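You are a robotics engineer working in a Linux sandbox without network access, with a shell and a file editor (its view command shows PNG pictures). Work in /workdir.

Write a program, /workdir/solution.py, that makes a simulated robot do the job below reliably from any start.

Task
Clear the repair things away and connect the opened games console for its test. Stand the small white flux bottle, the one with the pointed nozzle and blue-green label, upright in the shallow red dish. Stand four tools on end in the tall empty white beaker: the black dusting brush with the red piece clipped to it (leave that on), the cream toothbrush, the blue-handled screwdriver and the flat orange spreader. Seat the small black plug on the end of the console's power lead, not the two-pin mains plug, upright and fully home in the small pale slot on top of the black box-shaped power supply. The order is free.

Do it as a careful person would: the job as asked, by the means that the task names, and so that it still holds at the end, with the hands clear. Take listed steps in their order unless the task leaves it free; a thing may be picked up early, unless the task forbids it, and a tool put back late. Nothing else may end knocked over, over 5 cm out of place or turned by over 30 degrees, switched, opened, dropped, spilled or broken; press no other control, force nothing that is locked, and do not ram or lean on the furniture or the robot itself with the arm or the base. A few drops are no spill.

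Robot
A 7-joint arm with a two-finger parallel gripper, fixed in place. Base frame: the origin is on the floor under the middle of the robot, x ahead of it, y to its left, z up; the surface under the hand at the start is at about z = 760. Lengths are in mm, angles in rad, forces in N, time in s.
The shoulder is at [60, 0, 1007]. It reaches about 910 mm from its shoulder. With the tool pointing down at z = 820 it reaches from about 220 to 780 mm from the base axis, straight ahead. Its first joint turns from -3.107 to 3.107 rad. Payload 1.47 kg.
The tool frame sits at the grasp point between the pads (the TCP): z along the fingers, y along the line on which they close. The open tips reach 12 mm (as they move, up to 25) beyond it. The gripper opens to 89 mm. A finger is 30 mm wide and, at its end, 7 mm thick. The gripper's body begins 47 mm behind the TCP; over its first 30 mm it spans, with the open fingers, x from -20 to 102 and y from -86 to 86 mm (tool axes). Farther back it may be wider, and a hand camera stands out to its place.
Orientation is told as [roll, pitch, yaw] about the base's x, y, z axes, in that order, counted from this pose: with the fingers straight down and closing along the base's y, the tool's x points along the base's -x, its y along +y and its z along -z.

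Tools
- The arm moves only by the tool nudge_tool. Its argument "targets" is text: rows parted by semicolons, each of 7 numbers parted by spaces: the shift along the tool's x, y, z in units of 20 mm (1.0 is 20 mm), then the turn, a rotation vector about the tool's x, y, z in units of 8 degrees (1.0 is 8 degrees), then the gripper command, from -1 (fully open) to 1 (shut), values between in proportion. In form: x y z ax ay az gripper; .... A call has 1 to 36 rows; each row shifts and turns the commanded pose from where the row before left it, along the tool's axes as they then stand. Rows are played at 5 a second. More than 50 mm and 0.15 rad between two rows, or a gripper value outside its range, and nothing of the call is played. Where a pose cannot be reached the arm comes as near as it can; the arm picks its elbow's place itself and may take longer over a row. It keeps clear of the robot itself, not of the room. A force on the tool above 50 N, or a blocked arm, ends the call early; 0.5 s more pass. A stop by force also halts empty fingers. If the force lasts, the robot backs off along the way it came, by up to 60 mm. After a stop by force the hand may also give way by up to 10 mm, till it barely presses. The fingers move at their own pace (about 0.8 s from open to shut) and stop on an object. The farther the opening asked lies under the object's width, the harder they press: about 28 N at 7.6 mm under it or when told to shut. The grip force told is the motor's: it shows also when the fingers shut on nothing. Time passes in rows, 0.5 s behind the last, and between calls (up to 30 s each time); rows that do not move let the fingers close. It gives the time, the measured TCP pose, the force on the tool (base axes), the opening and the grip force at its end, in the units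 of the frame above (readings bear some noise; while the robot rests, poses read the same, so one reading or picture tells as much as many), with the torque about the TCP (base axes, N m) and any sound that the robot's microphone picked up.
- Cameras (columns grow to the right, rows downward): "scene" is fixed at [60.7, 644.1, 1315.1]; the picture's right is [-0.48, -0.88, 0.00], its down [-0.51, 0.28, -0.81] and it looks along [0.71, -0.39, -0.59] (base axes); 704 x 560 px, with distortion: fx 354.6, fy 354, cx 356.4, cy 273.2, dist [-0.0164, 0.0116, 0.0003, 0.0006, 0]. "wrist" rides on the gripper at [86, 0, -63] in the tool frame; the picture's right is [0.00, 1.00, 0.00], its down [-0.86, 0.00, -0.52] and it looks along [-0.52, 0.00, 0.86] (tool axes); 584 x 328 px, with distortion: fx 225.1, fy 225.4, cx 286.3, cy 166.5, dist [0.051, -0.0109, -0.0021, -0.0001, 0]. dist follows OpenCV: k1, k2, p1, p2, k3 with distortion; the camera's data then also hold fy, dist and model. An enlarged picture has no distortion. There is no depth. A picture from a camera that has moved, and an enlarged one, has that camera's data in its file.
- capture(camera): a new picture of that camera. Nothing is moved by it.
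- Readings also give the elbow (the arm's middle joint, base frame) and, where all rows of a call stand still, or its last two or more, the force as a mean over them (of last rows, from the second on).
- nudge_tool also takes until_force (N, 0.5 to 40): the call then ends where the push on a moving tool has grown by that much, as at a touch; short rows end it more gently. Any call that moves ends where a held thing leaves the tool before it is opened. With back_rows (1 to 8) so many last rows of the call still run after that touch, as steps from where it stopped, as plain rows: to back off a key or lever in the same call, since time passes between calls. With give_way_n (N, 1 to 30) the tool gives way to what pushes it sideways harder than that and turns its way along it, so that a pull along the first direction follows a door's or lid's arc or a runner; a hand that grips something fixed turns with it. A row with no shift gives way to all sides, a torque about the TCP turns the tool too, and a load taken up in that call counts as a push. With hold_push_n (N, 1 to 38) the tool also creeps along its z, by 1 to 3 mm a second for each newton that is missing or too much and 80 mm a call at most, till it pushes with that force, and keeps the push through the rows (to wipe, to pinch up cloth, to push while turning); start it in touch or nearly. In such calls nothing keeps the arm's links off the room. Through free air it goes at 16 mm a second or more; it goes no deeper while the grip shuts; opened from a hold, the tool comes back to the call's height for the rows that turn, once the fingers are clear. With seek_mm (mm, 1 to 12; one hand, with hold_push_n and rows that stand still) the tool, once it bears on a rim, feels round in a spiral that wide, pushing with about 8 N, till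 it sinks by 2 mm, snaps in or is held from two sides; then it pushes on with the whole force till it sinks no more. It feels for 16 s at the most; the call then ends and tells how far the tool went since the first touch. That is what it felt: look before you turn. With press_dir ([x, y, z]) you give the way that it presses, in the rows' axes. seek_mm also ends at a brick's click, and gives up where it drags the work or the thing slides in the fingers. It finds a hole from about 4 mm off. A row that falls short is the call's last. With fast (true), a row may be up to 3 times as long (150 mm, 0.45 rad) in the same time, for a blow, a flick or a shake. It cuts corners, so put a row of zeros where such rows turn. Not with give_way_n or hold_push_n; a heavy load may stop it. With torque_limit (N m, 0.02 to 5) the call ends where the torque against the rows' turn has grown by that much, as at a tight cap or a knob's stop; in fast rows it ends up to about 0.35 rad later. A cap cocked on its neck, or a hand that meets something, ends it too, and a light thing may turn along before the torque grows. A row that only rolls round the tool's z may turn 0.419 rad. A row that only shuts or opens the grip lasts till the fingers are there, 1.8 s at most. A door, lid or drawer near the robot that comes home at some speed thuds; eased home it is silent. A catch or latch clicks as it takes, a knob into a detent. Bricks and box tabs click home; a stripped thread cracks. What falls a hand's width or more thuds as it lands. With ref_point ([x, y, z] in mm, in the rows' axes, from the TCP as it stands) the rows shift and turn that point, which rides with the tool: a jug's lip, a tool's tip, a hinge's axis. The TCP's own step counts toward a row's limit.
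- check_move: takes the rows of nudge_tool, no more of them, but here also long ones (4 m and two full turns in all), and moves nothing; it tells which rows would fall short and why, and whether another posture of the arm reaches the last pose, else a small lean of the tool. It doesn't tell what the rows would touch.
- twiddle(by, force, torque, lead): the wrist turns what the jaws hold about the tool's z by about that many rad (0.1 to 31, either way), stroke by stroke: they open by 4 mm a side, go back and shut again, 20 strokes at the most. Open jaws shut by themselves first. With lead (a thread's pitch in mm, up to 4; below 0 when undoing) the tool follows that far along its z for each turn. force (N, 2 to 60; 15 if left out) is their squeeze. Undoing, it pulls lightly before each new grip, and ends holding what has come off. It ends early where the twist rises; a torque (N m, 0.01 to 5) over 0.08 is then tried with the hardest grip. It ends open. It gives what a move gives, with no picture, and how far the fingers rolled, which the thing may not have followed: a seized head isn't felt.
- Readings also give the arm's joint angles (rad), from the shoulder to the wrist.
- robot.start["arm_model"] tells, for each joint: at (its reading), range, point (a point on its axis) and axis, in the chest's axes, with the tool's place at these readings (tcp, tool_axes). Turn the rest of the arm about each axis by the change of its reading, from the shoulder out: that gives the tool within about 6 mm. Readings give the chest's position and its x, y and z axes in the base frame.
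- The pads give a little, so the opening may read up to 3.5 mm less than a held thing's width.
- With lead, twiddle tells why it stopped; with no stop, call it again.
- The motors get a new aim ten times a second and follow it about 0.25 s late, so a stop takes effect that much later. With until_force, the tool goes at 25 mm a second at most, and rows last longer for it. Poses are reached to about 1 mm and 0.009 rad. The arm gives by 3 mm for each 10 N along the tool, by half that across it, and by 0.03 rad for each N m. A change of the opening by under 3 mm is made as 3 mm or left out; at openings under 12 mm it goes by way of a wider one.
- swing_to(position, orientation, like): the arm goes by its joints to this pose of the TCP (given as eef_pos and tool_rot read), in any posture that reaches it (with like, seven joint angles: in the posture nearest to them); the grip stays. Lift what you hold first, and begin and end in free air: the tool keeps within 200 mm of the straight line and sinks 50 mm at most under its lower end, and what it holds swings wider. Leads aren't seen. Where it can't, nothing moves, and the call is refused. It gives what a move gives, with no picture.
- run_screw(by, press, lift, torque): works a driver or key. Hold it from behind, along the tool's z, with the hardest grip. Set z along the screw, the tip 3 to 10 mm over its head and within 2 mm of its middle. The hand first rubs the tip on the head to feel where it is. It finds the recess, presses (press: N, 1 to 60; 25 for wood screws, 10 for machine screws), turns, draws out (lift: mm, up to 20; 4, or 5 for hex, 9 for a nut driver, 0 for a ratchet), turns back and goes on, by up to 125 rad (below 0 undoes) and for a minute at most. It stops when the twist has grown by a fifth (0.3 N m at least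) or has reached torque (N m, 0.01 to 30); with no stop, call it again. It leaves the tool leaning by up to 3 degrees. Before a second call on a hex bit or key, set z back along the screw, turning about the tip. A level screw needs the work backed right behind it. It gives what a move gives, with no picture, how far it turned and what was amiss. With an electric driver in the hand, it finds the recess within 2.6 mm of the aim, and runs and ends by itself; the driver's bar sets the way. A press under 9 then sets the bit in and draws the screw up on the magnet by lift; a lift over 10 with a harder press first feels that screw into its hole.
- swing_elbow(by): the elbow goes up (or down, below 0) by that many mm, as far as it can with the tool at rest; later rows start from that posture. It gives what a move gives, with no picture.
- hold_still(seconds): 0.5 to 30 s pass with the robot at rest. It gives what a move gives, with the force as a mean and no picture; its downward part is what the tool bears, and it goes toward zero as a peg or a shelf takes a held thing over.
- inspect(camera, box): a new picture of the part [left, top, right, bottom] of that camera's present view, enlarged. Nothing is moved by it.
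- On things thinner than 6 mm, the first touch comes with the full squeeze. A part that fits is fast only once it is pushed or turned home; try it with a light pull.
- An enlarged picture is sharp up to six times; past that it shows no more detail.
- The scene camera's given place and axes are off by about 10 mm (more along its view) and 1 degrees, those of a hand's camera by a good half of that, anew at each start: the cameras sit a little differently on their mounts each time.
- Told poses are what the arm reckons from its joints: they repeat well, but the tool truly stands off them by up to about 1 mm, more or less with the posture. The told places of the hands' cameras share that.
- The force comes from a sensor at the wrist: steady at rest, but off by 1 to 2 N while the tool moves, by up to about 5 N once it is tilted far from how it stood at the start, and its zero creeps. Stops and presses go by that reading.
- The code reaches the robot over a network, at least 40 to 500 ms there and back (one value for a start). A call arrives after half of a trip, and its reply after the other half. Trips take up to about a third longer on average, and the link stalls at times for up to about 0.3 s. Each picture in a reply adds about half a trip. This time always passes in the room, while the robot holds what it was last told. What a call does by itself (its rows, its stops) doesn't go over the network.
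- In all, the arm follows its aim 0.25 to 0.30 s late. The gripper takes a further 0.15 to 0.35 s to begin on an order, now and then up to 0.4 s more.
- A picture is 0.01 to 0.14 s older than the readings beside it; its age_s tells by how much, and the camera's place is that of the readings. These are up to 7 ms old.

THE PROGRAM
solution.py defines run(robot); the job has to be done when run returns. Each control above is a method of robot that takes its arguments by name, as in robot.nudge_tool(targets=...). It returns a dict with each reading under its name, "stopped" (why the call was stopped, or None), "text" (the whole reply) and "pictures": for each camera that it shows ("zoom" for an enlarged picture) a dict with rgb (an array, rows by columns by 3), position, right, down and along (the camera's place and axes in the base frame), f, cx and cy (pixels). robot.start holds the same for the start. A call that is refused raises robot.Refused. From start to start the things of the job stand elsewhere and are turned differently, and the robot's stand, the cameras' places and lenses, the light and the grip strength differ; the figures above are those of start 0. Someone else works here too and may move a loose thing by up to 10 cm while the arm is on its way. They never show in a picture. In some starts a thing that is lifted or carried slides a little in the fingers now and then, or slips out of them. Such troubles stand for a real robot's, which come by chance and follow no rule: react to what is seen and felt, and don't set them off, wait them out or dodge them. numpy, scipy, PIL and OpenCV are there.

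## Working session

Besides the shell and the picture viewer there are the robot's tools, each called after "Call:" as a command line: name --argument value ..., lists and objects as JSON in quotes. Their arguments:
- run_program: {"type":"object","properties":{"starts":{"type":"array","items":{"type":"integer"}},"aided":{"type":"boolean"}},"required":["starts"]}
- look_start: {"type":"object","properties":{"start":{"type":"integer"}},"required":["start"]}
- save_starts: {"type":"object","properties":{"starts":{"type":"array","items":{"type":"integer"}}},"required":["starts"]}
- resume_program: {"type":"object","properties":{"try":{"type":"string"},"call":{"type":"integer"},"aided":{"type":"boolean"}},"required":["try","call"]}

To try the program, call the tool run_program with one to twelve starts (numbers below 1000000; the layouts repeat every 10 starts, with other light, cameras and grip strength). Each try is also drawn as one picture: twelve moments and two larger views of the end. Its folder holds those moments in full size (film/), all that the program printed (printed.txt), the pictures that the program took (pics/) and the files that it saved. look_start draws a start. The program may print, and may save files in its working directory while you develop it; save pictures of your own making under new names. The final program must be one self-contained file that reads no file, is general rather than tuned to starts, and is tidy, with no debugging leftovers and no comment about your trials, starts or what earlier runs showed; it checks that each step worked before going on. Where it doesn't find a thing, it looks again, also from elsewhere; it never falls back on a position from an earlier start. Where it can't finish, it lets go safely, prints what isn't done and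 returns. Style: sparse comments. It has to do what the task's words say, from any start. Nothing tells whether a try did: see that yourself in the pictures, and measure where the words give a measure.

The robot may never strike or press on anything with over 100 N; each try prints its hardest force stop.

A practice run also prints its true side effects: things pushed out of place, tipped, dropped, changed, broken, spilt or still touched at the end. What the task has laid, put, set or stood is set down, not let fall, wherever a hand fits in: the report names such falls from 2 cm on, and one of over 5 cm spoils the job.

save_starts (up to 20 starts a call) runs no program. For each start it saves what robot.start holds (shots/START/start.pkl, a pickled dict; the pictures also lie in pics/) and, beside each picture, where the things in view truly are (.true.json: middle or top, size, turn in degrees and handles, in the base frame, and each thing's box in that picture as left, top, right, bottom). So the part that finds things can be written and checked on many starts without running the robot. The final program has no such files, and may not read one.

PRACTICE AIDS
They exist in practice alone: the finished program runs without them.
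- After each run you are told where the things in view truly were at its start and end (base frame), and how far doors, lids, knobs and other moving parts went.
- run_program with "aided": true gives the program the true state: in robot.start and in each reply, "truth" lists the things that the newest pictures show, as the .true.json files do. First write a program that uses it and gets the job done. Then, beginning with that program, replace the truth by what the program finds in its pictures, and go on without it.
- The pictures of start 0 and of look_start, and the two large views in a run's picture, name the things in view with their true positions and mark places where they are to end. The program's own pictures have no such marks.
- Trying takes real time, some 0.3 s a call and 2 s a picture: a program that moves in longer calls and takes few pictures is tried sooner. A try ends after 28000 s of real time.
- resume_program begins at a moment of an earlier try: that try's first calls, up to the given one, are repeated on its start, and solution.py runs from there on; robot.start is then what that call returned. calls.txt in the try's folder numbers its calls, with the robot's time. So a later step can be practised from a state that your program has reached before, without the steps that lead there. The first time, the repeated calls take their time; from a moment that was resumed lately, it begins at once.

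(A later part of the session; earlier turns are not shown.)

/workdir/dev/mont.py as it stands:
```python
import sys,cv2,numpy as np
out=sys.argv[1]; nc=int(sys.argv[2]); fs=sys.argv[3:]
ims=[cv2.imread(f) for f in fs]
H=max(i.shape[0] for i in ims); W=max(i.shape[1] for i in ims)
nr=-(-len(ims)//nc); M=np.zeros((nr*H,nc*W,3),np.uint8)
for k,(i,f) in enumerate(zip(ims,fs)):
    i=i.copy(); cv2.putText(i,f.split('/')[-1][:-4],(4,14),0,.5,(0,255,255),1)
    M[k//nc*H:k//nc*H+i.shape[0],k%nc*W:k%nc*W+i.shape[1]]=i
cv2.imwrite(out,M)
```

```bash
cd /workdir; cut -c1-200 runs/004_start4/printed.txt | head -24
cd runs/004_start4; python3 ../../dev/mont.py ../../v/m.png 3 p1.png p2.png p2w.png s1.png s2.png s3.png screw_dish.png flux_bottle.png torx_screwdriver.png toothbrush.png paste_spreader.png water_beaker.png
```

```text
swing [ 500  250 1050] err [ 0.1  0.4 -0.7] q [0.641, 0.096, -0.129, 1.691, 0.01, 1.36, 0.511] t 4.5 None
go [ 600.  250. 1000.] err [-1.2 -0.1 -0.2] [ 0.004 -0.002  0.005] F [0.1, 0.5, -0.1] gap 88.8 q [0.401, 0.963, -0.105, 0.468, 0.222, 2.035, 0.387] t 6.3
go [733.6 277.  860.4] err [-132.9  -27.3  138. ] [ 0.005 -0.003  0.005] F [0.1, 0.0, 0.1] gap 88.8 q [0.389, 1.007, -0.086, 0.393, 0.211, 2.063, 0.396] t 7.3
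p1 [219, 0, 289, 39] (327, 584, 3) 1917.6 561.5 1382.0 ['position', 'right', 'down', 'along', 'f', 'cx', 'cy', 'age_s', 'rgb']
go [ 620.  250. 1000.] err [-0.2 -0.2  0.3] [ 0.     0.    -0.002] F [-0.3, -0.5, 0.0] gap 88.8 q [0.574, 0.504, -0.22, 1.274, 0.108, 1.372, 0.361] t 9.7
go [ 650.  200. 1000.] err [0.  0.4 0.4] [0.002 0.    0.   ] F [-0.8, 0.1, 0.9] gap 88.8 q [0.353, 0.449, -0.297, 1.477, 0.778, 1.278, 1.405] t 12.9
go [688.  145.8 873.8] err [-0.4 -0.3 -0.9] [0. 0. 0.] F [-0.4, -0.4, 0.2] gap 88.8 q [0.227, 0.693, -0.264, 1.436, 0.86, 1.183, 1.187] t 14.7
p2 [251, 146, 321, 186] (327, 584, 3) 1845.4 294.1 167.5 ['position', 'right', 'down', 'along', 'f', 'cx', 'cy', 'age_s', 'rgb']
p2w [166, 99, 406, 233] (327, 584, 3) 553.0 292.6 164.4 ['position', 'right', 'down', 'along', 'f', 'cx', 'cy', 'age_s', 'rgb']
go [ 620.  250. 1000.] err [0.5 0.1 0.8] [-0.005  0.004 -0.002] F [-0.1, 0.0, 0.0] gap 88.8 q [0.576, 0.515, -0.223, 1.258, 0.108, 1.386, 0.361] t 19.7
go [579.6 255.  840.4] err [1.  0.5 0.1] [ 0.    -0.005  0.002] F [-0.3, -0.1, 0.0] gap 88.8 q [0.948, 0.377, -0.497, 2.189, -0.473, 0.171, 0.97] t 21.5
s1 [239, 141, 339, 197] (327, 584, 3) 1317.8 276.1 148.9 ['position', 'right', 'down', 'along', 'f', 'cx', 'cy', 'age_s', 'rgb']
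go [ 560.  250. 1000.] err [ 0.1 -0.2 -0.5] [ 0.005 -0.004 -0.002] F [0.0, 0.2, 0.4] gap 88.8 q [0.639, 0.284, -0.208, 1.593, 0.065, 1.264, 0.422] t 24.4
go [611.6 255.  873.4] err [-0.  -0.6 -0.2] [ 0.002  0.007 -0.   ] F [-0.1, -0.1, 0.3] gap 88.8 q [0.616, 0.565, -0.236, 1.552, 0.148, 1.047, 0.34] t 26.0
s2 [236, 138, 336, 194] (327, 584, 3) 1318.2 293.7 166.4 ['position', 'right', 'down', 'along', 'f', 'cx', 'cy', 'age_s', 'rgb']
go [656.6 255.  881.9] err [-13.6   0.   -2.8] [-0.    -0.115 -0.001] F [0.3, -0.3, 0.6] gap 88.8 q [0.36, 1.173, 0.028, 0.44, 0.093, 1.829, 0.384] t 28.6
s3 [237, 141, 337, 197] (327, 584, 3) 1317.8 287.7 148.9 ['position', 'right', 'down', 'along', 'f', 'cx', 'cy', 'age_s', 'rgb']
go [ 560.  250. 1050.] err [-0.4 -0.3  1. ] [ 0.     0.    -0.004] F [-0.2, -0.1, 0.1] gap 88.8 q [0.442, 0.283, 0.026, 1.442, -0.007, 1.417, 0.471] t 31.7
go [ 651.1  110.  1050. ] err [ 0.7  1.3 -0.3] [0.003 0.004 0.01 ] F [-0.3, 0.1, 0.0] gap 88.8 q [0.298, 0.063, -0.093, 1.927, -0.15, 0.646, 0.295] t 33.5
go [651.1 110.  866.4] err [ 0.7 -1.  -0. ] [-0.003 -0.005 -0.   ] F [0.0, -0.5, 0.6] gap 88.8 q [0.328, 0.332, -0.162, 2.15, -0.309, 0.15, 0.482] t 35.4
screw_dish [215, 129, 355, 208] (327, 584, 3) 934.8 297.2 155.1 ['position', 'right', 'down', 'along', 'f', 'cx', 'cy', 'age_s', 'rgb']
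go [ 651.1  110.  1050. ] err [ 0.1 -0.2  0. ] [ 0.002  0.002 -0.01 ] F [-0.3, -0.1, 0.3] gap 88.8 q [0.295, 0.061, -0.087, 1.929, -0.168, 0.646, 0.326] t 38.2
go [ 548.4  557.  1050. ] err [  21.1 -103.    -1.7] [-0.002 -0.12  -0.001] F [0.3, 0.0, 0.3] gap 88.8 q [0.742, 0.956, 0.087, 0.384, -0.161, 1.717, 0.757] t 41.3
go [548.4 557.  954. ] err [ 19.5 -99.5  90.5] [ 0.    -0.115  0.002] F [-0.4, 0.4, 0.4] gap 88.8 q [0.744, 0.963, 0.091, 0.382, -0.157, 1.714, 0.763] t 42.3
```

View /workdir/v/m.png

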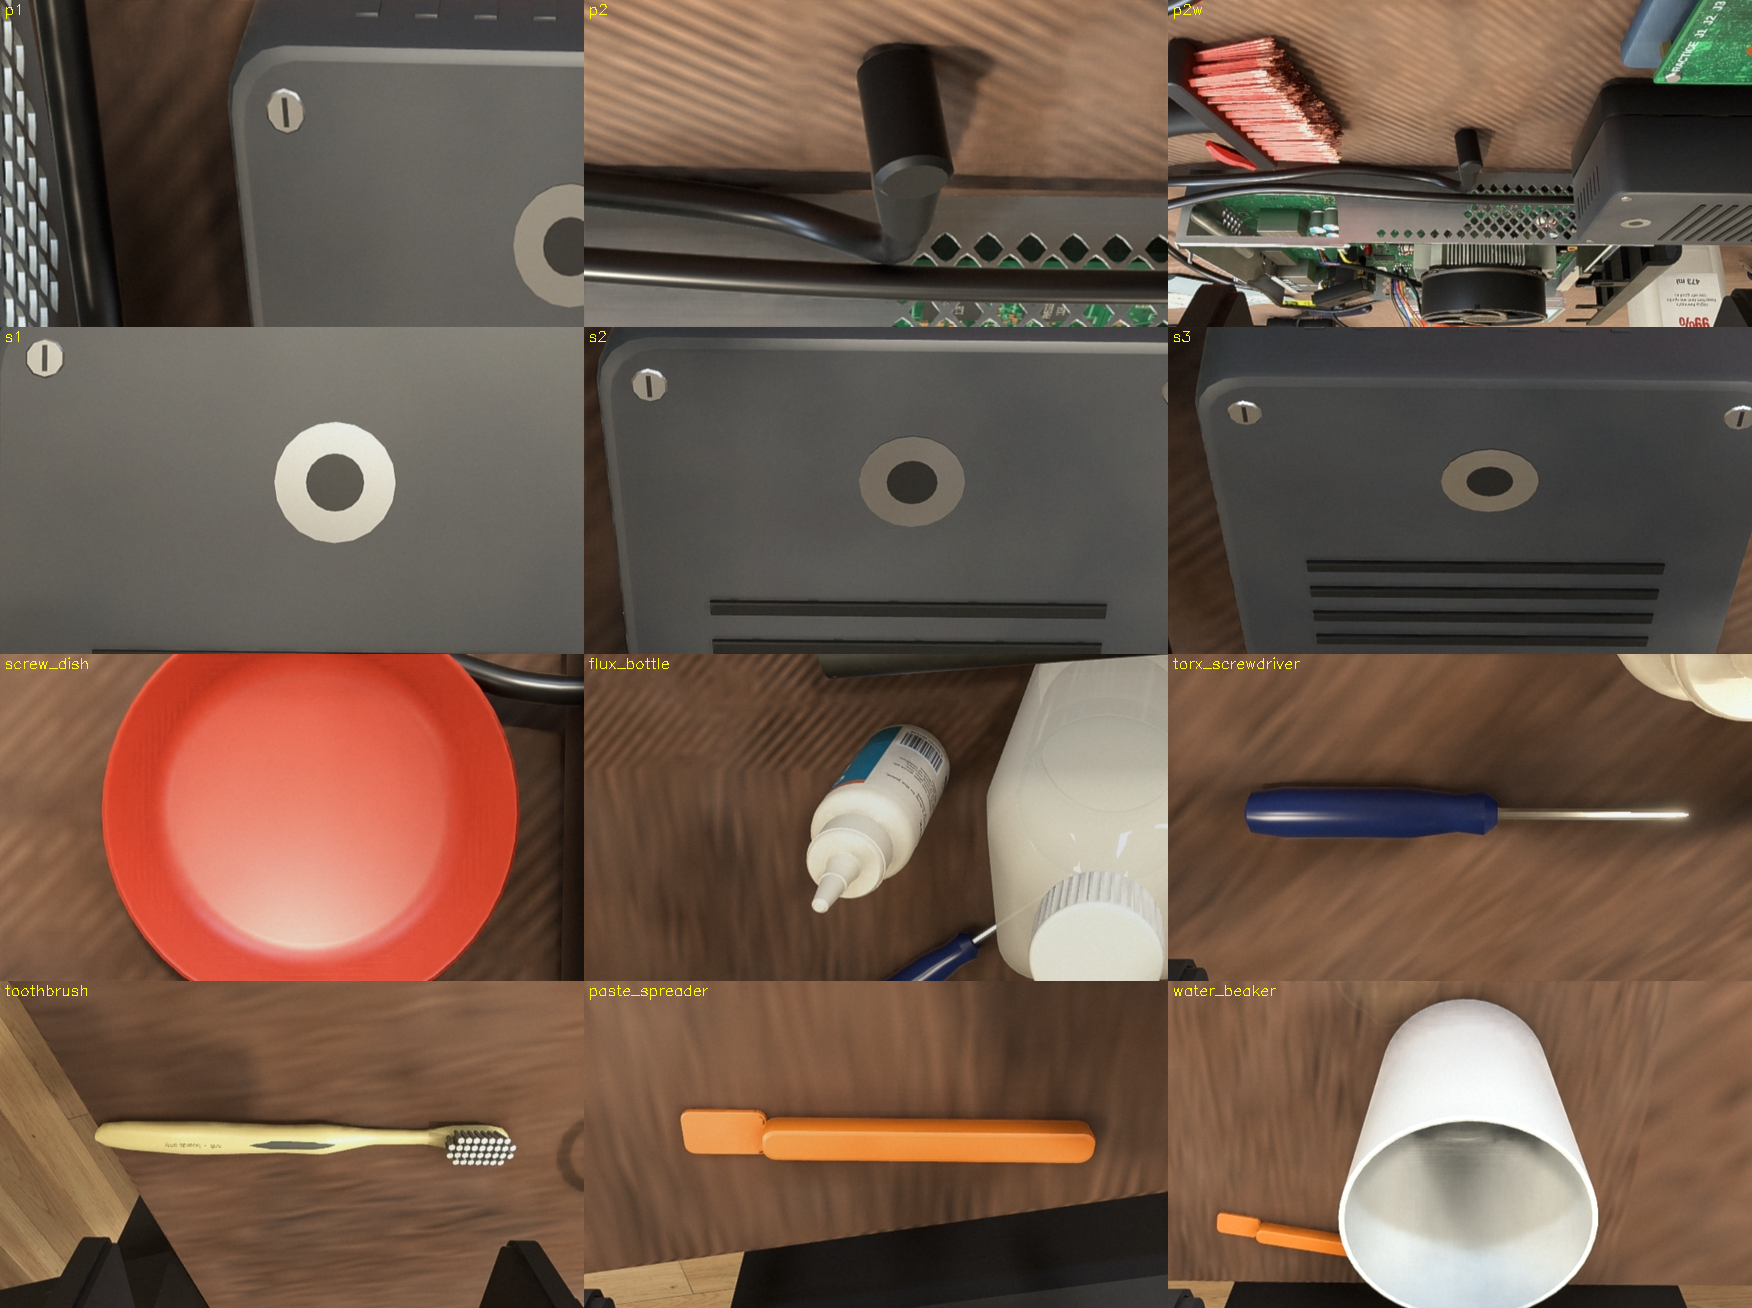

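View /workdir/runs/004_start4/film.png

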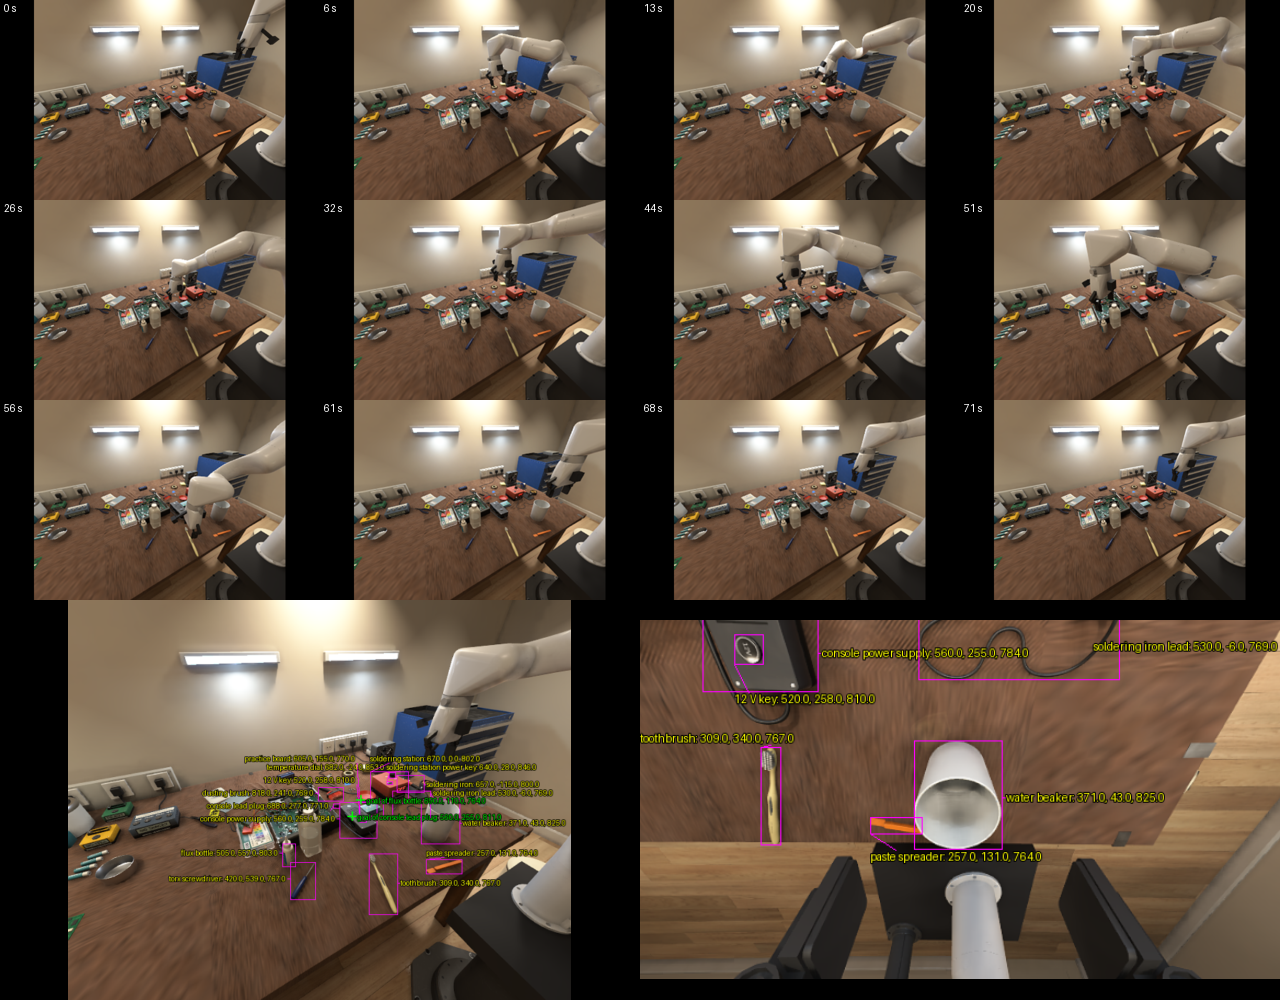

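```bash
cd /workdir; cat > dev/rect.py <<'E'
import numpy as np,cv2,pickle
def project(pic,P):
    d=np.asarray(P,float)-pic['position']
    z=d@pic['along']; x=d@pic['right']/z; y=d@pic['down']/z
    if 'dist' in pic:
        k1,k2,p1,p2,k3=pic['dist']; r=x*x+y*y; k=1+r*(k1+r*(k2+r*k3))
        x,y=x*k+2*p1*x*y+p2*(r+2*x*x),y*k+p1*(r+2*y*y)+2*p2*x*y
    return np.stack([pic['cx']+pic['f']*x,pic['cy']+pic.get('fy',pic['f'])*y],-1)
def ortho(pic,c,half,z,res,grid=10):
    n=int(2*half/res); a=(np.arange(n)-n/2+.5)*res
    X,Y=np.meshgrid(c[0]-a,c[1]-a,indexing='ij')
    uv=project(pic,np.stack([X,Y,0*X+z],-1)).astype(np.float32)
    im=cv2.remap(pic['rgb'],uv[...,0],uv[...,1],cv2.INTER_CUBIC)[...,::-1].copy()
    if grid:
        ov=im.copy()
        for g in np.arange(np.ceil((c[0]-half)/grid)*grid,c[0]+half,grid):
            i=int((c[0]-g)/res+n/2); cv2.line(ov,(0,i),(n,i),(255,255,255),1); cv2.putText(im,'%d'%g,(0,i),0,.35,(0,255,255));cv2.putText(ov,'%d'%g,(0,i),0,.35,(0,255,255))
        for g in np.arange(np.ceil((c[1]-half)/grid)*grid,c[1]+half,grid):
            i=int((c[1]-g)/res+n/2); cv2.line(ov,(i,0),(i,n),(255,255,255),1); cv2.putText(im,'%d'%g,(i,10),0,.35,(0,255,255));cv2.putText(ov,'%d'%g,(i,10),0,.35,(0,255,255))
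        im=cv2.addWeighted(im,.75,ov,.25,0)
    return im
def L(f): return pickle.load(open(f+'.pkl','rb'))
E
cd dev; python3 - <<'E'
from rect import *
r='../runs/003_start4/'; r2='../runs/004_start4/'
a=[ortho(L(r+'d_brush'),[818,241],80,770,.25),ortho(L(r+'c_brush'),[818,241],80,770,.25),ortho(L(r+'d_brush_full'),[760,241],160,765,.5,20)]
b=[ortho(L(r+'a_plug'),[688,280],32,778,.1,5),ortho(L(r2+'s1'),[620,255],32,808,.1,5),ortho(L(r2+'screw_dish'),[690,110],64,779,.2)]
cv2.imwrite('../v/m.png',np.vstack([np.hstack(a),np.hstack(b)]))
E
```

```text
(no output)
```

View /workdir/v/m.png

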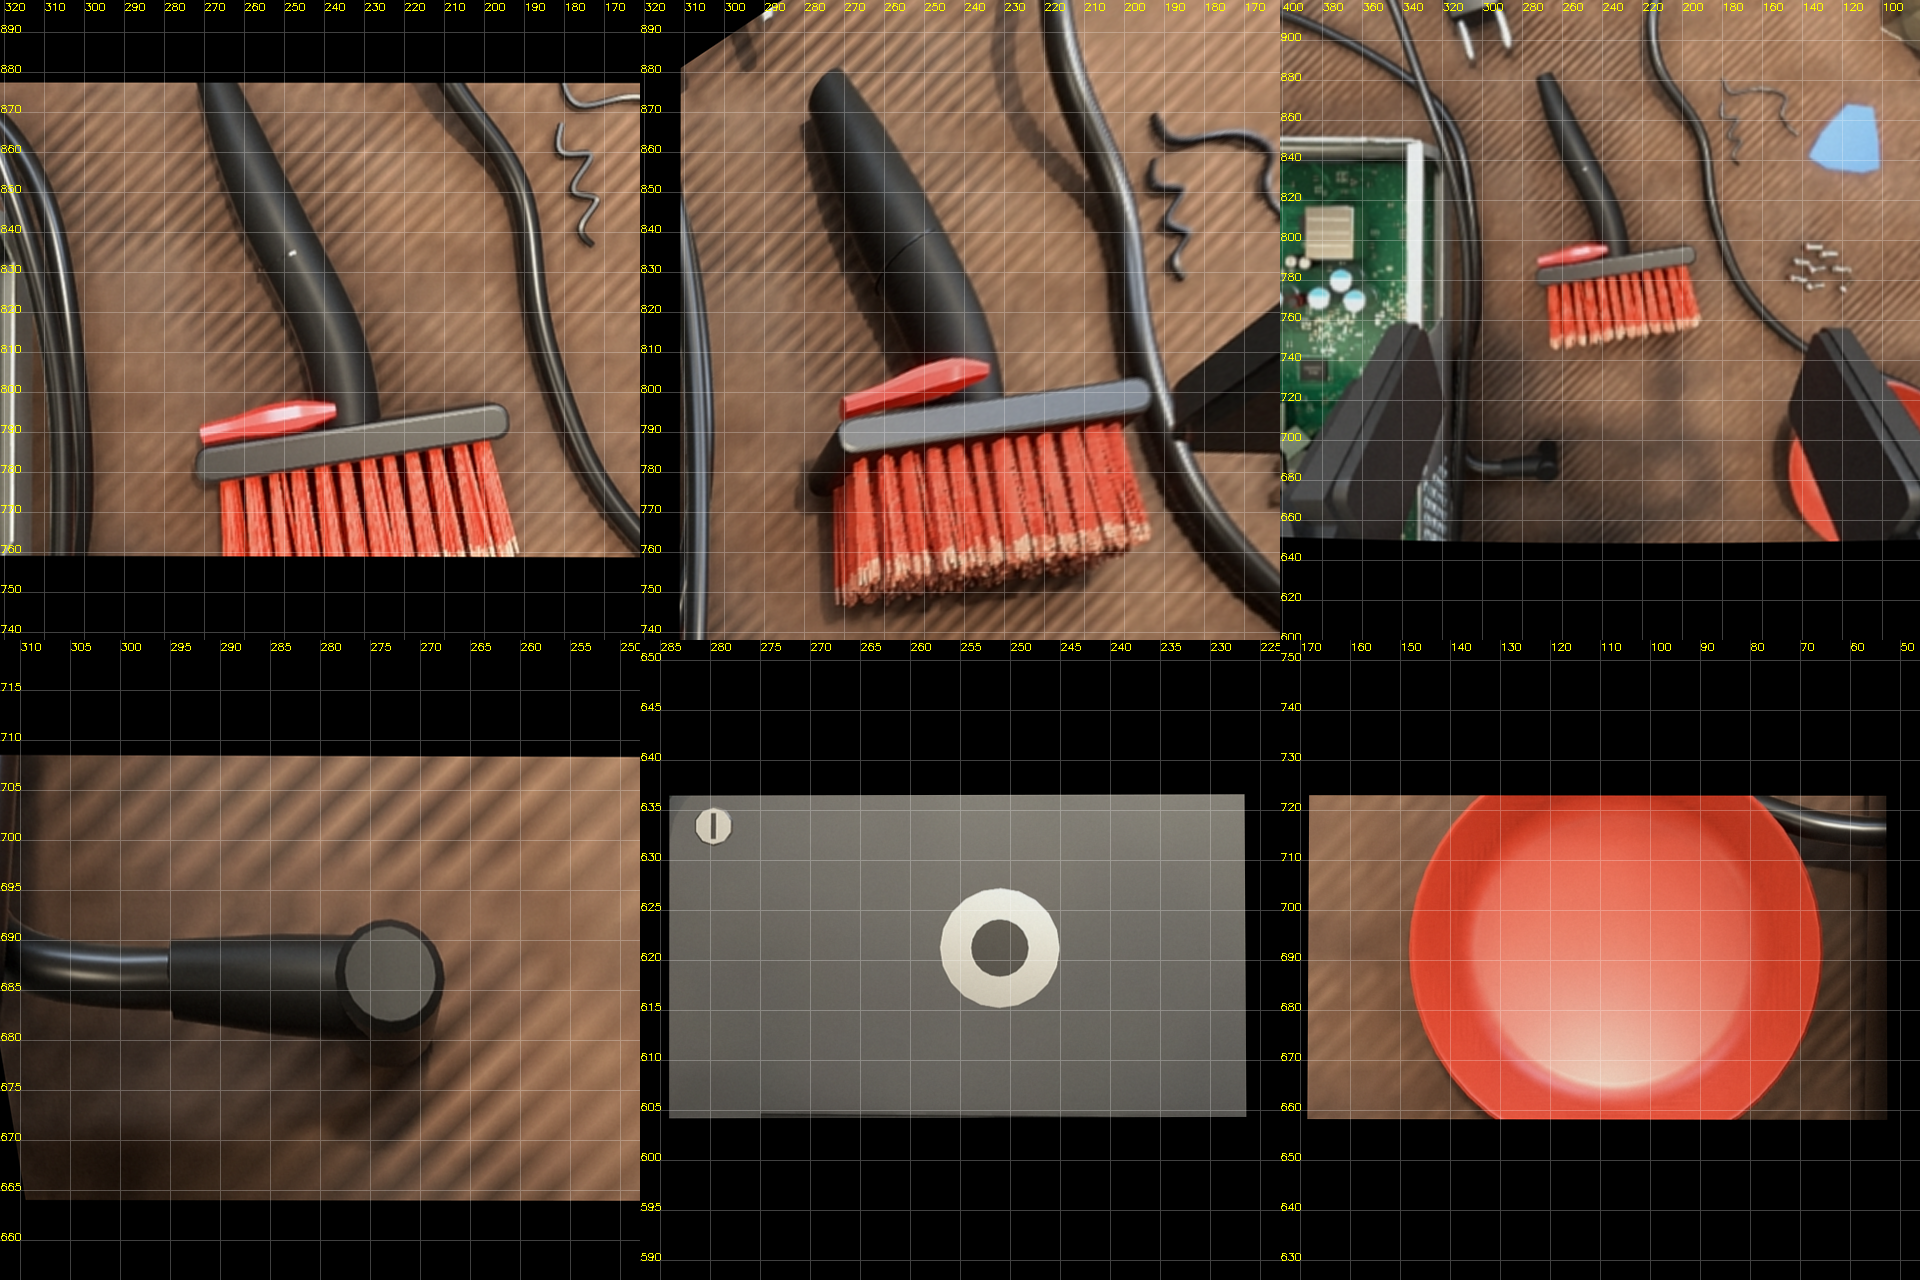

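```bash
cd /workdir; cat > dev/kin.py <<'E'
import numpy as np
from scipy.spatial.transform import Rotation as Rot
UP=np.array([0.,0,1])
def hand(psi,tau=0.):
    e=np.array([np.cos(psi),np.sin(psi),0]); z=np.sin(tau)*e-np.cos(tau)*UP; x=np.cos(tau)*e+np.sin(tau)*UP
    return np.stack([x,np.cross(z,x),z],1)
def wrap(a): return (a+np.pi)%(2*np.pi)-np.pi
class Kin:
    def __init__(s,start):
        m=start['arm_model']; C=np.array(start['chest axes'],float).T; c=np.array(start['chest position'],float)
        s.at=np.array(m['at']); s.lim=np.array(m['range'])
        s.pt=np.array(m['point'])@C.T+c; s.ax=np.array(m['axis'])@C.T; s.ax/=np.linalg.norm(s.ax,axis=1)[:,None]
        s.tcp=C@m['tcp']+c; s.R=Rot.from_matrix(C@np.array(m['tool_axes']).T).as_matrix()
        s.K=np.array([np.cross(np.eye(3),a) for a in s.ax])
    def fk(s,q):
        q=np.atleast_2d(q)-s.at; n=len(q); R=np.tile(np.eye(3),(n,1,1)); t=np.zeros((n,3)); P=np.empty((n,7,3)); A=np.empty((n,7,3))
        for j in range(7):
            P[:,j]=R@s.pt[j]+t; A[:,j]=R@s.ax[j]; K=s.K[j]
            R=R@(np.eye(3)+np.sin(q[:,j,None,None])*K+(1-np.cos(q[:,j,None,None]))*(K@K))
            t=P[:,j]-R@s.pt[j]
        return R@s.tcp+t,R@s.R,P,A
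    def seed(s,p,R):
        w=p-247*R[:,:,2]-s.pt[0]; az=np.arctan2(w[:,1],w[:,0])
        q=np.zeros((len(p),7)); q[:,0]=az; r=np.hypot(w[:,0],w[:,1])
        q[:,1]=np.interp(r,[150,400,600,720],[-.7,.1,.7,1.2]); q[:,3]=np.interp(r,[150,400,600,720],[2.7,1.9,1.2,.5]); q[:,5]=np.pi-q[:,1]-q[:,3]
        Rq=s.fk(q)[1]; M=np.swapaxes(Rq,1,2)@R
        q[:,6]=np.arctan2(M[:,1,0]-M[:,0,1],M[:,0,0]+M[:,1,1])
        return q
    def ik(s,p,R,q=None,it=40,bias=.3):
        p=np.atleast_2d(p); R=np.broadcast_to(R,(len(p),3,3))
        q=s.seed(p,R) if q is None else np.broadcast_to(q,(len(p),7)).copy()
        lo,hi=s.lim[:,0]+.06,s.lim[:,1]-.06; lo[3]=.45
        for i in range(it):
            pp,RR,P,A=s.fk(q)
            e=np.hstack([(p-pp)/300,Rot.from_matrix(R@np.swapaxes(RR,1,2)).as_rotvec()])
            J=np.concatenate([np.cross(A,pp[:,None]-P)/300,A],2)
            pull=np.zeros_like(q)
            if i<it-8: pull[:,2]=-bias*q[:,2]
            rhs=e-np.einsum('nji,nj->ni',J,pull)
            dq=pull+(J@np.linalg.solve(np.swapaxes(J,1,2)@J+1e-3*np.eye(6),rhs[...,None]))[...,0]
            q=np.clip(q+dq/np.maximum(1,np.abs(dq).max(1)/.35)[:,None],lo,hi)
        return q,np.abs(e).max(1)<.004
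E
cd dev; python3 - <<'E'
from kin import *
import pickle,time
k=Kin(pickle.load(open('../shots/4/start.pkl','rb')))
np.set_printoptions(precision=2,suppress=True)
p,R,P,A=k.fk([0.641, 0.096, -0.129, 1.691, 0.01, 1.36, 0.511]);print(p,R)
D=np.pi/180
for tgt in([690,272,790],[738,272,790],[738,322,790],[810,231,785],[860,240,785],[860,290,785],[740,110,840],[560,663,835],[381,760,785]):
  for psi in(0,20,90,-90):
    out=[]
    for tau in range(0,70,5):
        q,ok=k.ik(np.array(tgt,float),hand(psi*D,tau*D))
        if ok[0]: out.append(tau); qq=q[0] if len(out)==1 else qq
    print(tgt,psi,out,qq if out else '')
t=time.time();N=500
q,ok=k.ik(np.tile([400.,100,800],(N,1)),np.array([hand(a,.8) for a in np.linspace(-3.14,3.14,N)]));print(time.time()-t,ok.mean(),q[::25],ok[::25])
E
```

```text
[[ 499.65  250.68 1048.87]] [[[ 1. -0. -0.]
  [-0. -1. -0.]
  [-0.  0. -1.]]]
[690, 272, 790] 0 [0, 5, 10, 15, 20, 25, 30, 35, 40, 45, 50, 55, 60, 65] [0.41 0.97 0.   1.09 0.   1.08 0.41]
[690, 272, 790] 20 [0, 5, 10, 15, 20, 25, 30, 35, 40, 45, 50, 55, 60, 65] [0.41 0.97 0.   1.09 0.   1.08 0.06]
[690, 272, 790] 90 [0, 5, 10, 15, 20, 25, 30, 35, 40, 45, 50, 55, 60, 65] [ 0.41  0.97  0.    1.09  0.    1.08 -1.16]
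[690, 272, 790] -90 [0, 5, 10, 15] [0.41 0.97 0.   1.09 0.   1.08 1.98]
[738, 272, 790] 0 [5, 10, 15, 20, 25, 30, 35, 40, 45, 50, 55, 60, 65] [ 0.39  1.14 -0.    0.81 -0.04  1.12  0.41]
[738, 272, 790] 20 [5, 10, 15, 20, 25, 30, 35, 40, 45, 50, 55, 60, 65] [ 0.38  1.12 -0.    0.83 -0.    1.1   0.03]
[738, 272, 790] 90 [5, 10, 15, 20, 25, 30, 35, 40, 45, 50, 55, 60, 65] [ 0.36  1.28  0.    0.53  0.08  1.3  -1.24]
[738, 272, 790] -90 [] 
[738, 322, 790] 0 [10, 15, 20, 25, 30, 35, 40, 45, 50, 55, 60, 65] [ 0.46  1.17 -0.    0.78 -0.09  1.04  0.5 ]
[738, 322, 790] 20 [10, 15, 20, 25, 30, 35, 40, 45, 50, 55, 60, 65] [ 0.45  1.13 -0.    0.84 -0.02  0.99  0.11]
[738, 322, 790] 90 [20, 25, 30, 35, 40, 45, 50, 55, 60, 65] [ 0.35  1.24  0.    0.66  0.36  1.15 -1.35]
[738, 322, 790] -90 [] 
[810, 231, 785] 0 [20, 25, 30, 35, 40, 45, 50, 55, 60, 65] [ 0.32  1.17 -0.    0.84 -0.15  0.8   0.41]
[810, 231, 785] 20 [15, 20, 25, 30, 35, 40, 45, 50, 55, 60, 65] [ 0.3   1.33  0.    0.52  0.02  1.03 -0.06]
[810, 231, 785] 90 [] 
[810, 231, 785] -90 [] 
[860, 240, 785] 0 [35, 40, 45, 50, 55, 60, 65] [ 0.32  1.31 -0.01  0.72 -0.33  0.55  0.56]
[860, 240, 785] 20 [30, 35, 40, 45, 50, 55, 60, 65] [ 0.29  1.41  0.    0.5   0.05  0.71 -0.09]
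[860, 240, 785] 90 [] 
[860, 240, 785] -90 [] 
[860, 290, 785] 0 [40, 45, 50, 55, 60, 65] [ 0.39  1.43 -0.01  0.53 -0.45  0.57  0.69]
[860, 290, 785] 20 [40, 45, 50, 55, 60, 65] [ 0.35  1.34  0.    0.74  0.    0.37 -0.  ]
[860, 290, 785] 90 [] 
[860, 290, 785] -90 [] 
[740, 110, 840] 0 [0, 5, 10, 15, 20, 25, 30, 35, 40, 45, 50, 55, 60, 65] [0.16 0.93 0.   1.02 0.   1.19 0.16]
[740, 110, 840] 20 [0, 5, 10, 15, 20, 25, 30, 35, 40, 45, 50, 55, 60, 65] [ 0.16  0.93  0.    1.02  0.    1.19 -0.19]
[740, 110, 840] 90 [0, 5, 10, 15, 20, 25, 30, 35, 40, 45, 50, 55, 60, 65] [ 0.16  0.93  0.    1.02  0.    1.19 -1.41]
[740, 110, 840] -90 [0, 5, 10, 15, 20, 25, 30] [0.16 0.93 0.   1.02 0.   1.19 1.73]
[560, 663, 835] 0 [] 
[560, 663, 835] 20 [35, 40, 45, 50, 55, 60, 65] [ 1.    1.35 -0.    0.48 -0.47  0.87  0.88]
[560, 663, 835] 90 [40, 45, 50, 55, 60, 65] [ 0.83  1.28  0.01  0.63  0.64  0.79 -1.1 ]
[560, 663, 835] -90 [] 
[381, 760, 785] 0 [] 
[381, 760, 785] 20 [50, 55, 60, 65] [ 1.31  1.44 -0.01  0.5  -0.95  0.87  1.49]
[381, 760, 785] 90 [30, 35, 40, 45, 50, 55, 60, 65] [ 1.13  1.37  0.    0.56  0.31  0.76 -0.62]
[381, 760, 785] -90 [] 
0.07964324951171875 0.9 [[ 0.16  0.52  0.04  1.91  0.12  1.5  -2.99]
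 [ 0.49  0.54 -0.22  1.89  0.07  1.52  2.99]
 [ 0.4   0.51 -0.    1.92 -0.17  1.49  2.99]
 [ 0.5   0.46 -0.    2.01 -0.32  1.42  2.87]
 [ 0.58  0.39 -0.    2.14 -0.48  1.32  2.76]
 [ 0.65  0.3  -0.    2.29 -0.67  1.19  2.67]
 [ 0.68  0.19 -0.    2.46 -0.88  1.05  2.61]
 [ 0.67  0.08  0.    2.62 -1.15  0.9   2.57]
 [ 0.6  -0.02  0.    2.76 -1.49  0.74  2.56]
 [ 0.45 -0.1   0.02  2.84 -1.94  0.57  2.61]
 [-1.24 -1.54  1.67  2.99 -0.73 -1.2   1.88]
 [ 0.24  0.32 -0.    3.09 -0.07 -1.07 -0.02]
 [ 1.74 -1.49 -1.63  2.99  0.79 -1.07 -1.96]
 [ 0.08 -0.09 -0.01  2.83  1.83  0.61 -2.59]
 [-0.05 -0.   -0.    2.73  1.41  0.78 -2.56]
 [-0.11  0.11 -0.    2.58  1.08  0.94 -2.58]
 [-0.1   0.22  0.    2.42  0.83  1.09 -2.62]
 [-0.06  0.32  0.    2.26  0.62  1.22 -2.69]
 [ 0.01  0.41  0.    2.11  0.45  1.34 -2.78]
 [ 0.1   0.48  0.    1.99  0.29  1.44 -2.89]] [False False  True  True  True  True  True  True  True  True  True  True
  True  True  True  True  True  True  True  True]
```

```bash
cd /workdir; cat > dev/exp_core.py <<'E'
import cv2,pickle
D=np.pi/180; TABLE=760.; OPEN=89.
R0=np.diag([-1.,1,-1])
CAM=np.array([86.,0,-63]); CAX=np.array([-.5174,0,.8558])
def rv(v): return Rot.from_rotvec(v).as_matrix()
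def heading(a): return np.array([np.cos(a),np.sin(a),0])
def look(P,dist,R): return np.array(P,float)-R@CAX*dist-R@CAM
def tip(gap): return -29.9+np.sqrt(55**2-(35.5-(OPEN-gap)/2)**2)
def proj(pic,P):
    d=np.array(P,float)-pic['position']
    x,y,z=d@pic['right'],d@pic['down'],d@pic['along']
    return pic['cx']+pic['f']*x/z,pic['cy']+pic['f']*y/z
def truth(o): return {t['name']:t for t in o['truth']}
class A:
    def __init__(s,robot):
        s.r=robot; s.g=1-2*robot.start['finger_gap']/OPEN; s.g=-1 if robot.start['grip_force']<5 else 1; s.T={}; s.upd(robot.start)
        s.k=Kin(robot.start if 'arm_model' in robot.start else pickle.load(open('/workdir/shots/0/start.pkl','rb')))
    def upd(s,o):
        s.o=o
        if 'truth' in o:
            for t in o['truth']: s.T[t['name']+('_top' if 'top' in t else '')]=t
        if 'eef_pos' in o:
            s.p=np.array(o['eef_pos'],float); s.R=Rot.from_euler('xyz',o['tool_rot']).as_matrix()@R0; s.q=np.array(o['joint angles']); s.gap=o['finger_gap']
        return o
    def rows(s,p,R,step=40,ang=.14):
        p0=s.p; Ra=s.R
        w=Rot.from_matrix(Ra.T@R).as_rotvec()
        n=max(1,int(np.ceil(max(np.linalg.norm(p-p0)/step,np.linalg.norm(w)/ang))))
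        return [list((Ra@rv(w*i/n)).T@(p-p0)/n/20)+list(w/n/(8*D))+[s.g] for i in range(n)]
    def play(s,rows,**k):
        for i in range(0,len(rows),36):
            o=s.upd(s.r.nudge_tool(targets='; '.join(' '.join('%.4f'%v for v in r) for r in rows[i:i+36]),**k))
            if o['stopped']: print('STOP',o['stopped']); break
        ex=[k for k in o if k not in('stopped','text','time','eef_pos','tool_rot','wrist_force','torque','finger_gap','grip_force','joint angles','elbow',"joints allow a turn about the tool's z of",'chest position','chest axes','truth','pictures')]
        for k in ex: print('   +',k,o[k])
        return o
    def go(s,p,R=None,step=40,**k):
        R=s.R if R is None else R
        p=np.array(p,float)
        o=s.play(s.rows(p,R,step),**k)
        print('go',p.round(1),'err',(s.p-p).round(1),np.round(Rot.from_matrix(s.R@R.T).as_rotvec(),3),'F',o['wrist_force'],'M',o['torque'],'gap',o['finger_gap'],o['grip_force'],'t',o['time'])
        return o
    def grip(s,gap):
        s.g=float(np.clip(1-2*gap/OPEN,-1,1)); o=s.play([[0]*6+[s.g]]*2); print('grip',gap,o['finger_gap'],o['grip_force'],o['wrist_force']); return o
    def swing(s,p,R,like=None):
        if like is None:
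            like,ok=s.k.ik(np.array(p,float),R); like=like[0]
            if not ok[0]: print('no ik')
        o=s.upd(s.r.swing_to(position=list(map(float,p)),orientation=list(map(float,Rot.from_matrix(R@R0.T).as_euler('xyz'))),like=list(map(float,like))))
        print('swing',np.round(p,1),'err',(s.p-p).round(1),'like',np.round(like,2),'q',o['joint angles'],'t',o['time'],o['stopped'],'gap',o['finger_gap'],o['wrist_force'])
        return o
    def save(s,name,pic):
        cv2.imwrite(name+'.png',pic['rgb'][...,::-1]); pickle.dump(dict(pic,tcp=s.p,R=s.R),open(name+'.pkl','wb'))
    def cap(s,name,cam='wrist'):
        pic=s.upd(s.r.capture(camera=cam))['pictures'][cam]; s.save(name,pic); return pic
    def zoom(s,name,P,half,cam='wrist'):
        pic=s.scene if cam=='scene' and hasattr(s,'scene') else s.cap(name+'_full',cam)
        if cam=='scene': s.scene=pic
        u,v=proj(pic,P)
        h,w=pic['rgb'].shape[:2]
        u=np.clip(u,half,w-half); v=np.clip(v,half*h/w,h-half*h/w)
        box=[int(max(0,u-half)),int(max(0,v-half*h/w)),int(min(w,u+half)),int(min(h,v+half*h/w))]
        z=s.upd(s.r.inspect(camera=cam,box=box))['pictures']['zoom']; s.save(name,z); return z
    def show(s,*names):
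        for n in names:
            t=s.T.get(n); print('  TRUE',n,t and (t['centre'],t.get('yaw'),t.get('tilt'),t.get('foot_top_z')))
E
cat dev/kin.py dev/exp_core.py > solution.py; cat >> solution.py <<'E'
def run(robot):
    a=A(robot); a.cap('s0','scene')
    C=lambda n:np.array(a.T[n]['centre'])
    B=C('water beaker')
    R=hand(0,31*D); a.swing(look([B[0],B[1],890],150,R)+[0,0,0],R) if 0 else None
    R=hand(90*D,31*D); a.swing(look([B[0],B[1],890],190,R),R); a.zoom('beaker',B,90)
    for n,L,flip,back,psiB,drop in(('torx screwdriver',131,0,16,0,0),('paste spreader',125,0,16,-50,70),('toothbrush',189,0,50,50,0)):
        t=a.T[n]; c=C(n); psi=t['yaw']*D+flip*np.pi; d=heading(psi); al=45*D
        g=c-d*(L/2-back); R=hand(psi,al)
        low=np.array([-15,0,25.])
        p=g-R@np.array([-10,0,20.]); p[2]=TABLE+1.5-(R@low)[2]
        a.swing([p[0],p[1],1020],R); a.grip(40)
        a.go(p+[0,0,25],R); a.zoom(n[:3]+'_pre',g,120); a.zoom(n[:3]+'_sc',g+[0,0,80],130,'scene')
        a.go(p-[0,0,6],R,step=5,until_force=3)
        a.go(a.p+[0,0,1.5],R)
        a.grip(0); cc=a.R.T@(c-a.p); dd=a.R.T@d
        a.go(a.p+[0,0,40],R,step=15); a.cap(n[:3]+'_lift'); a.show(n)
        a.go([p[0],p[1],1080],R)
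        lean=12*D; R2=hand(psiB*D,al-90*D+lean)
        foot=cc+dd*L/2
        f=np.array([B[0],B[1],765])+heading(psiB*D)*8
        p2=f-R2@foot
        a.swing(p2+[0,0,200],R2); a.cap(n[:3]+'_hang'); a.show(n)
        a.go(p2+[0,0,150],R2); a.cap(n[:3]+'_hover'); 
        a.go(p2+[0,0,20+drop],R2,step=20)
        if not drop: a.go(p2-[0,0,8],R2,step=5,until_force=2)
        a.zoom(n[:3]+'_in',B+[0,0,70],80,'scene'); a.show(n,'water beaker')
        a.grip(a.gap+10)
        a.go(a.p-R2[:,2]*30+[0,0,30],R2,step=10); a.go(a.p+[0,0,130],R2)
        R=hand(90*D,31*D); a.swing(look([B[0],B[1],890],230,R),R); a.zoom(n[:3]+'_done',B,90); a.show(n,'water beaker')
E
```

```text
(no output)
```

Call:
run_program --starts '[9]' --aided true

```text
start 9: the program ran to its end; ended at 111 s after 79 calls; force stops 1, the hardest at 59 N; side effects: none; picture: runs/005_start9/film.png
truly, at the start (base frame, mm): flux bottle middle [357.0, 640.0, 803.0], turned 113.0 degrees; screw dish top [690.0, 60.0, 764.0], turned -90.0 degrees; dusting brush middle [818.0, 191.0, 769.0], turned -81.0 degrees; water beaker middle [354.0, -125.0, 825.0], turned -86.0 degrees; toothbrush middle [268.0, 211.0, 767.0], turned -122.0 degrees; torx screwdriver middle [419.0, 496.0, 767.0], turned 132.0 degrees; paste spreader middle [308.0, 372.0, 764.0], turned 79.0 degrees; console lead plug middle [688.0, 227.0, 771.0], turned -89.0 degrees; console power supply middle [560.0, 205.0, 784.0], turned 180.0 degrees; alcohol bottle cap middle [524.0, 422.0, 924.0], turned -89.0 degrees; 12 V key middle [520.0, 208.0, 810.0], slid to -0.0 (shut 0.0, open 2.0); isopropyl alcohol bottle middle [524.0, 422.0, 844.0], turned -89.0 degrees; soldering station power key middle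 [640.0, -22.0, 846.0], slid to -0.0 (shut 0.0, open 2.0); practice board middle [605.0, 105.0, 770.0], turned -90.0 degrees
truly, at the end (base frame, mm): flux bottle middle [357.0, 640.0, 803.0], turned 113.0 degrees; screw dish top [690.0, 60.0, 764.0], turned -90.0 degrees; dusting brush middle [818.0, 191.0, 769.0], turned -81.0 degrees; water beaker middle [354.0, -125.0, 825.0], turned -86.0 degrees; toothbrush middle [339.0, -143.0, 855.0], turned 50.0 degrees; torx screwdriver middle [419.0, 496.0, 767.0], turned 132.0 degrees; paste spreader middle [340.0, -109.0, 825.0], turned -50.0 degrees; console lead plug middle [688.0, 227.0, 771.0], turned -89.0 degrees; console power supply middle [560.0, 205.0, 784.0], turned 180.0 degrees; soldering iron lead middle [530.0, -56.0, 769.0]; soldering iron middle [657.0, -165.0, 800.0], turned 0.0 degrees; soldering station power key middle [640.0, -22.0, 846.0], slid to -0.0 (shut 0.0, open 2.0); brass wool middle [620.0, -260.0, 782.0], slid to -0.0 (shut 0.0, open 12.0); brass wool tip cleaner middle [620.0, -260.0, 774.0], turned -90.0 degrees; temperature dial middle [682.0, -74.0, 853.0], turned to -120.0 degrees (shut -120.0, open 120.0); soldering iron stand middle [650.0, -165.0, 783.0], turned -90.0 degrees
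truly, parts that move: 12 V key slides from 0 (shut) to 2 (open) mm: -0 at the start, -0 to -0 on the way, -0 at the end; soldering station power key slides from 0 (shut) to 2 (open) mm: -0 at the start, -0 to -0 on the way, -0 at the end; brass wool slides from 0 (shut) to 12 (open) mm: -0 at the start, -0 to -0 on the way, -0 at the end; temperature dial turns from -120 (shut) to 120 (open) degrees: -120 at the start, -120 to -120 on the way, -120 at the end; cooling fan rotor turns from 0 (shut) to 360 (open) degrees: -0 at the start, -0 to -0 on the way, -0 at the end; resistor box lid turns from 0 (shut) to 105 (open) degrees: -0 at the start, -0 to -0 on the way, -0 at the end; near box latch turns from 0 (shut) to 90 (open) degrees: -0 at the start, -0 to -0 on the way, -0 at the end
21]
   + stops so far 1, the hardest at 59 N
grip 0 8.1 28.0 [0.5, 0.4, 0.3]
   + stops so far 1, the hardest at 59 N
go [295.3 254.8 828.4] err [ 0.3 -0.1  0.4] [ 0.001  0.001 -0.002] F [0.6, 0.5, 0.0] M [-0.01, 0.04, -0.04] gap 8.1 27.9 t 88.5
  TRUE toothbrush ([268.0, 211.0, 809.0], -122.0, 1, [800.0, 817.0])
   + stops so far 1, the hardest at 59 N
go [ 295.3  254.7 1080. ] err [-0.6  1.6  0.5] [-0.01  0.   -0.  ] F [0.7, 0.3, -0.5] M [-0.01, 0.07, -0.07] gap 8.1 28.2 t 91.1
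swing [ 352.2 -127.2 1112.3] err [ 0.1 -0.  -0.1] like [-0.04 -0.32  0.    1.99 -0.46  1.82 -0.95] q [-0.023, -0.316, -0.016, 1.991, -0.466, 1.819, -0.941] t 96.4 None gap 8.1 [0.7, 0.0, 0.0]
  TRUE toothbrush ([347.0, -135.0, 1057.0], 47.0, 78, [963.0, 1151.0])
   + stops so far 1, the hardest at 59 N
go [ 352.2 -127.2 1062.3] err [-0.4  0.4  0. ] [ 0.004 -0.001  0.004] F [0.5, 0.2, -0.2] M [-0.01, 0.04, -0.04] gap 8.1 28.1 t 98.1
   + stops so far 1, the hardest at 59 N
go [ 352.2 -127.2  932.3] err [-0.5 -0.3 -0.2] [0.003 0.001 0.002] F [0.3, 0.4, 0.4] M [0.02, 0.0, -0.02] gap 8.1 28.0 t 100.6
STOP stopped in row 6: the force on the tool changed by as much as was asked; the commanded pose now lies on the row's line, as far along as the tool got
   + stops so far 1, the hardest at 59 N
   + stopped in row 6 the force on the tool changed by as much as was asked; the commanded pose now lies on the row's line, as far along as the tool got
go [ 352.2 -127.2  904.3] err [-0.2 -0.1  8.5] [ 0.003  0.003 -0.006] F [-0.3, 0.6, 0.8] M [-0.08, 0.05, 0.03] gap 8.1 27.8 t 102.5
  TRUE toothbrush ([347.0, -134.0, 858.0], 51.0, 77, [764.0, 951.0])
  TRUE water beaker ([354.0, -125.0, 825.0], -86.0, 0, [760.0, 890.0])
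   + mean force [0.16, 0.56, -0.16]
   + stops so far 1, the hardest at 59 N
grip 18.1 17.7 0.0 [0.1, 0.6, -0.4]
   + stops so far 1, the hardest at 59 N
go [ 362.7 -114.7  968. ] err [0.2 0.6 0.1] [-0.008 -0.001  0.004] F [0.6, -0.1, -0.2] M [0.03, 0.06, -0.07] gap 17.7 0.1 t 106.2
   + stops so far 1, the hardest at 59 N
go [ 362.9 -114.1 1098.1] err [-0.3 -0.3 -0.4] [ 0.001 -0.001 -0.002] F [0.2, 0.1, 0.0] M [0.01, 0.01, -0.03] gap 17.7 0.1 t 107.8
swing [ 354.  -165.6 1021.7] err [ 0.5  0.2 -0. ] like [-0.79 -0.19  0.    2.1   0.37  1.63 -2.41] q [-0.738, -0.188, -0.044, 2.103, 0.368, 1.623, -2.409] t 110.4 None gap 17.7 [-0.4, 0.4, -0.5]
  TRUE toothbrush ([339.0, -143.0, 855.0], 50.0, 70, [764.0, 947.0])
  TRUE water beaker ([354.0, -125.0, 825.0], -86.0, 0, [760.0, 890.0])
```

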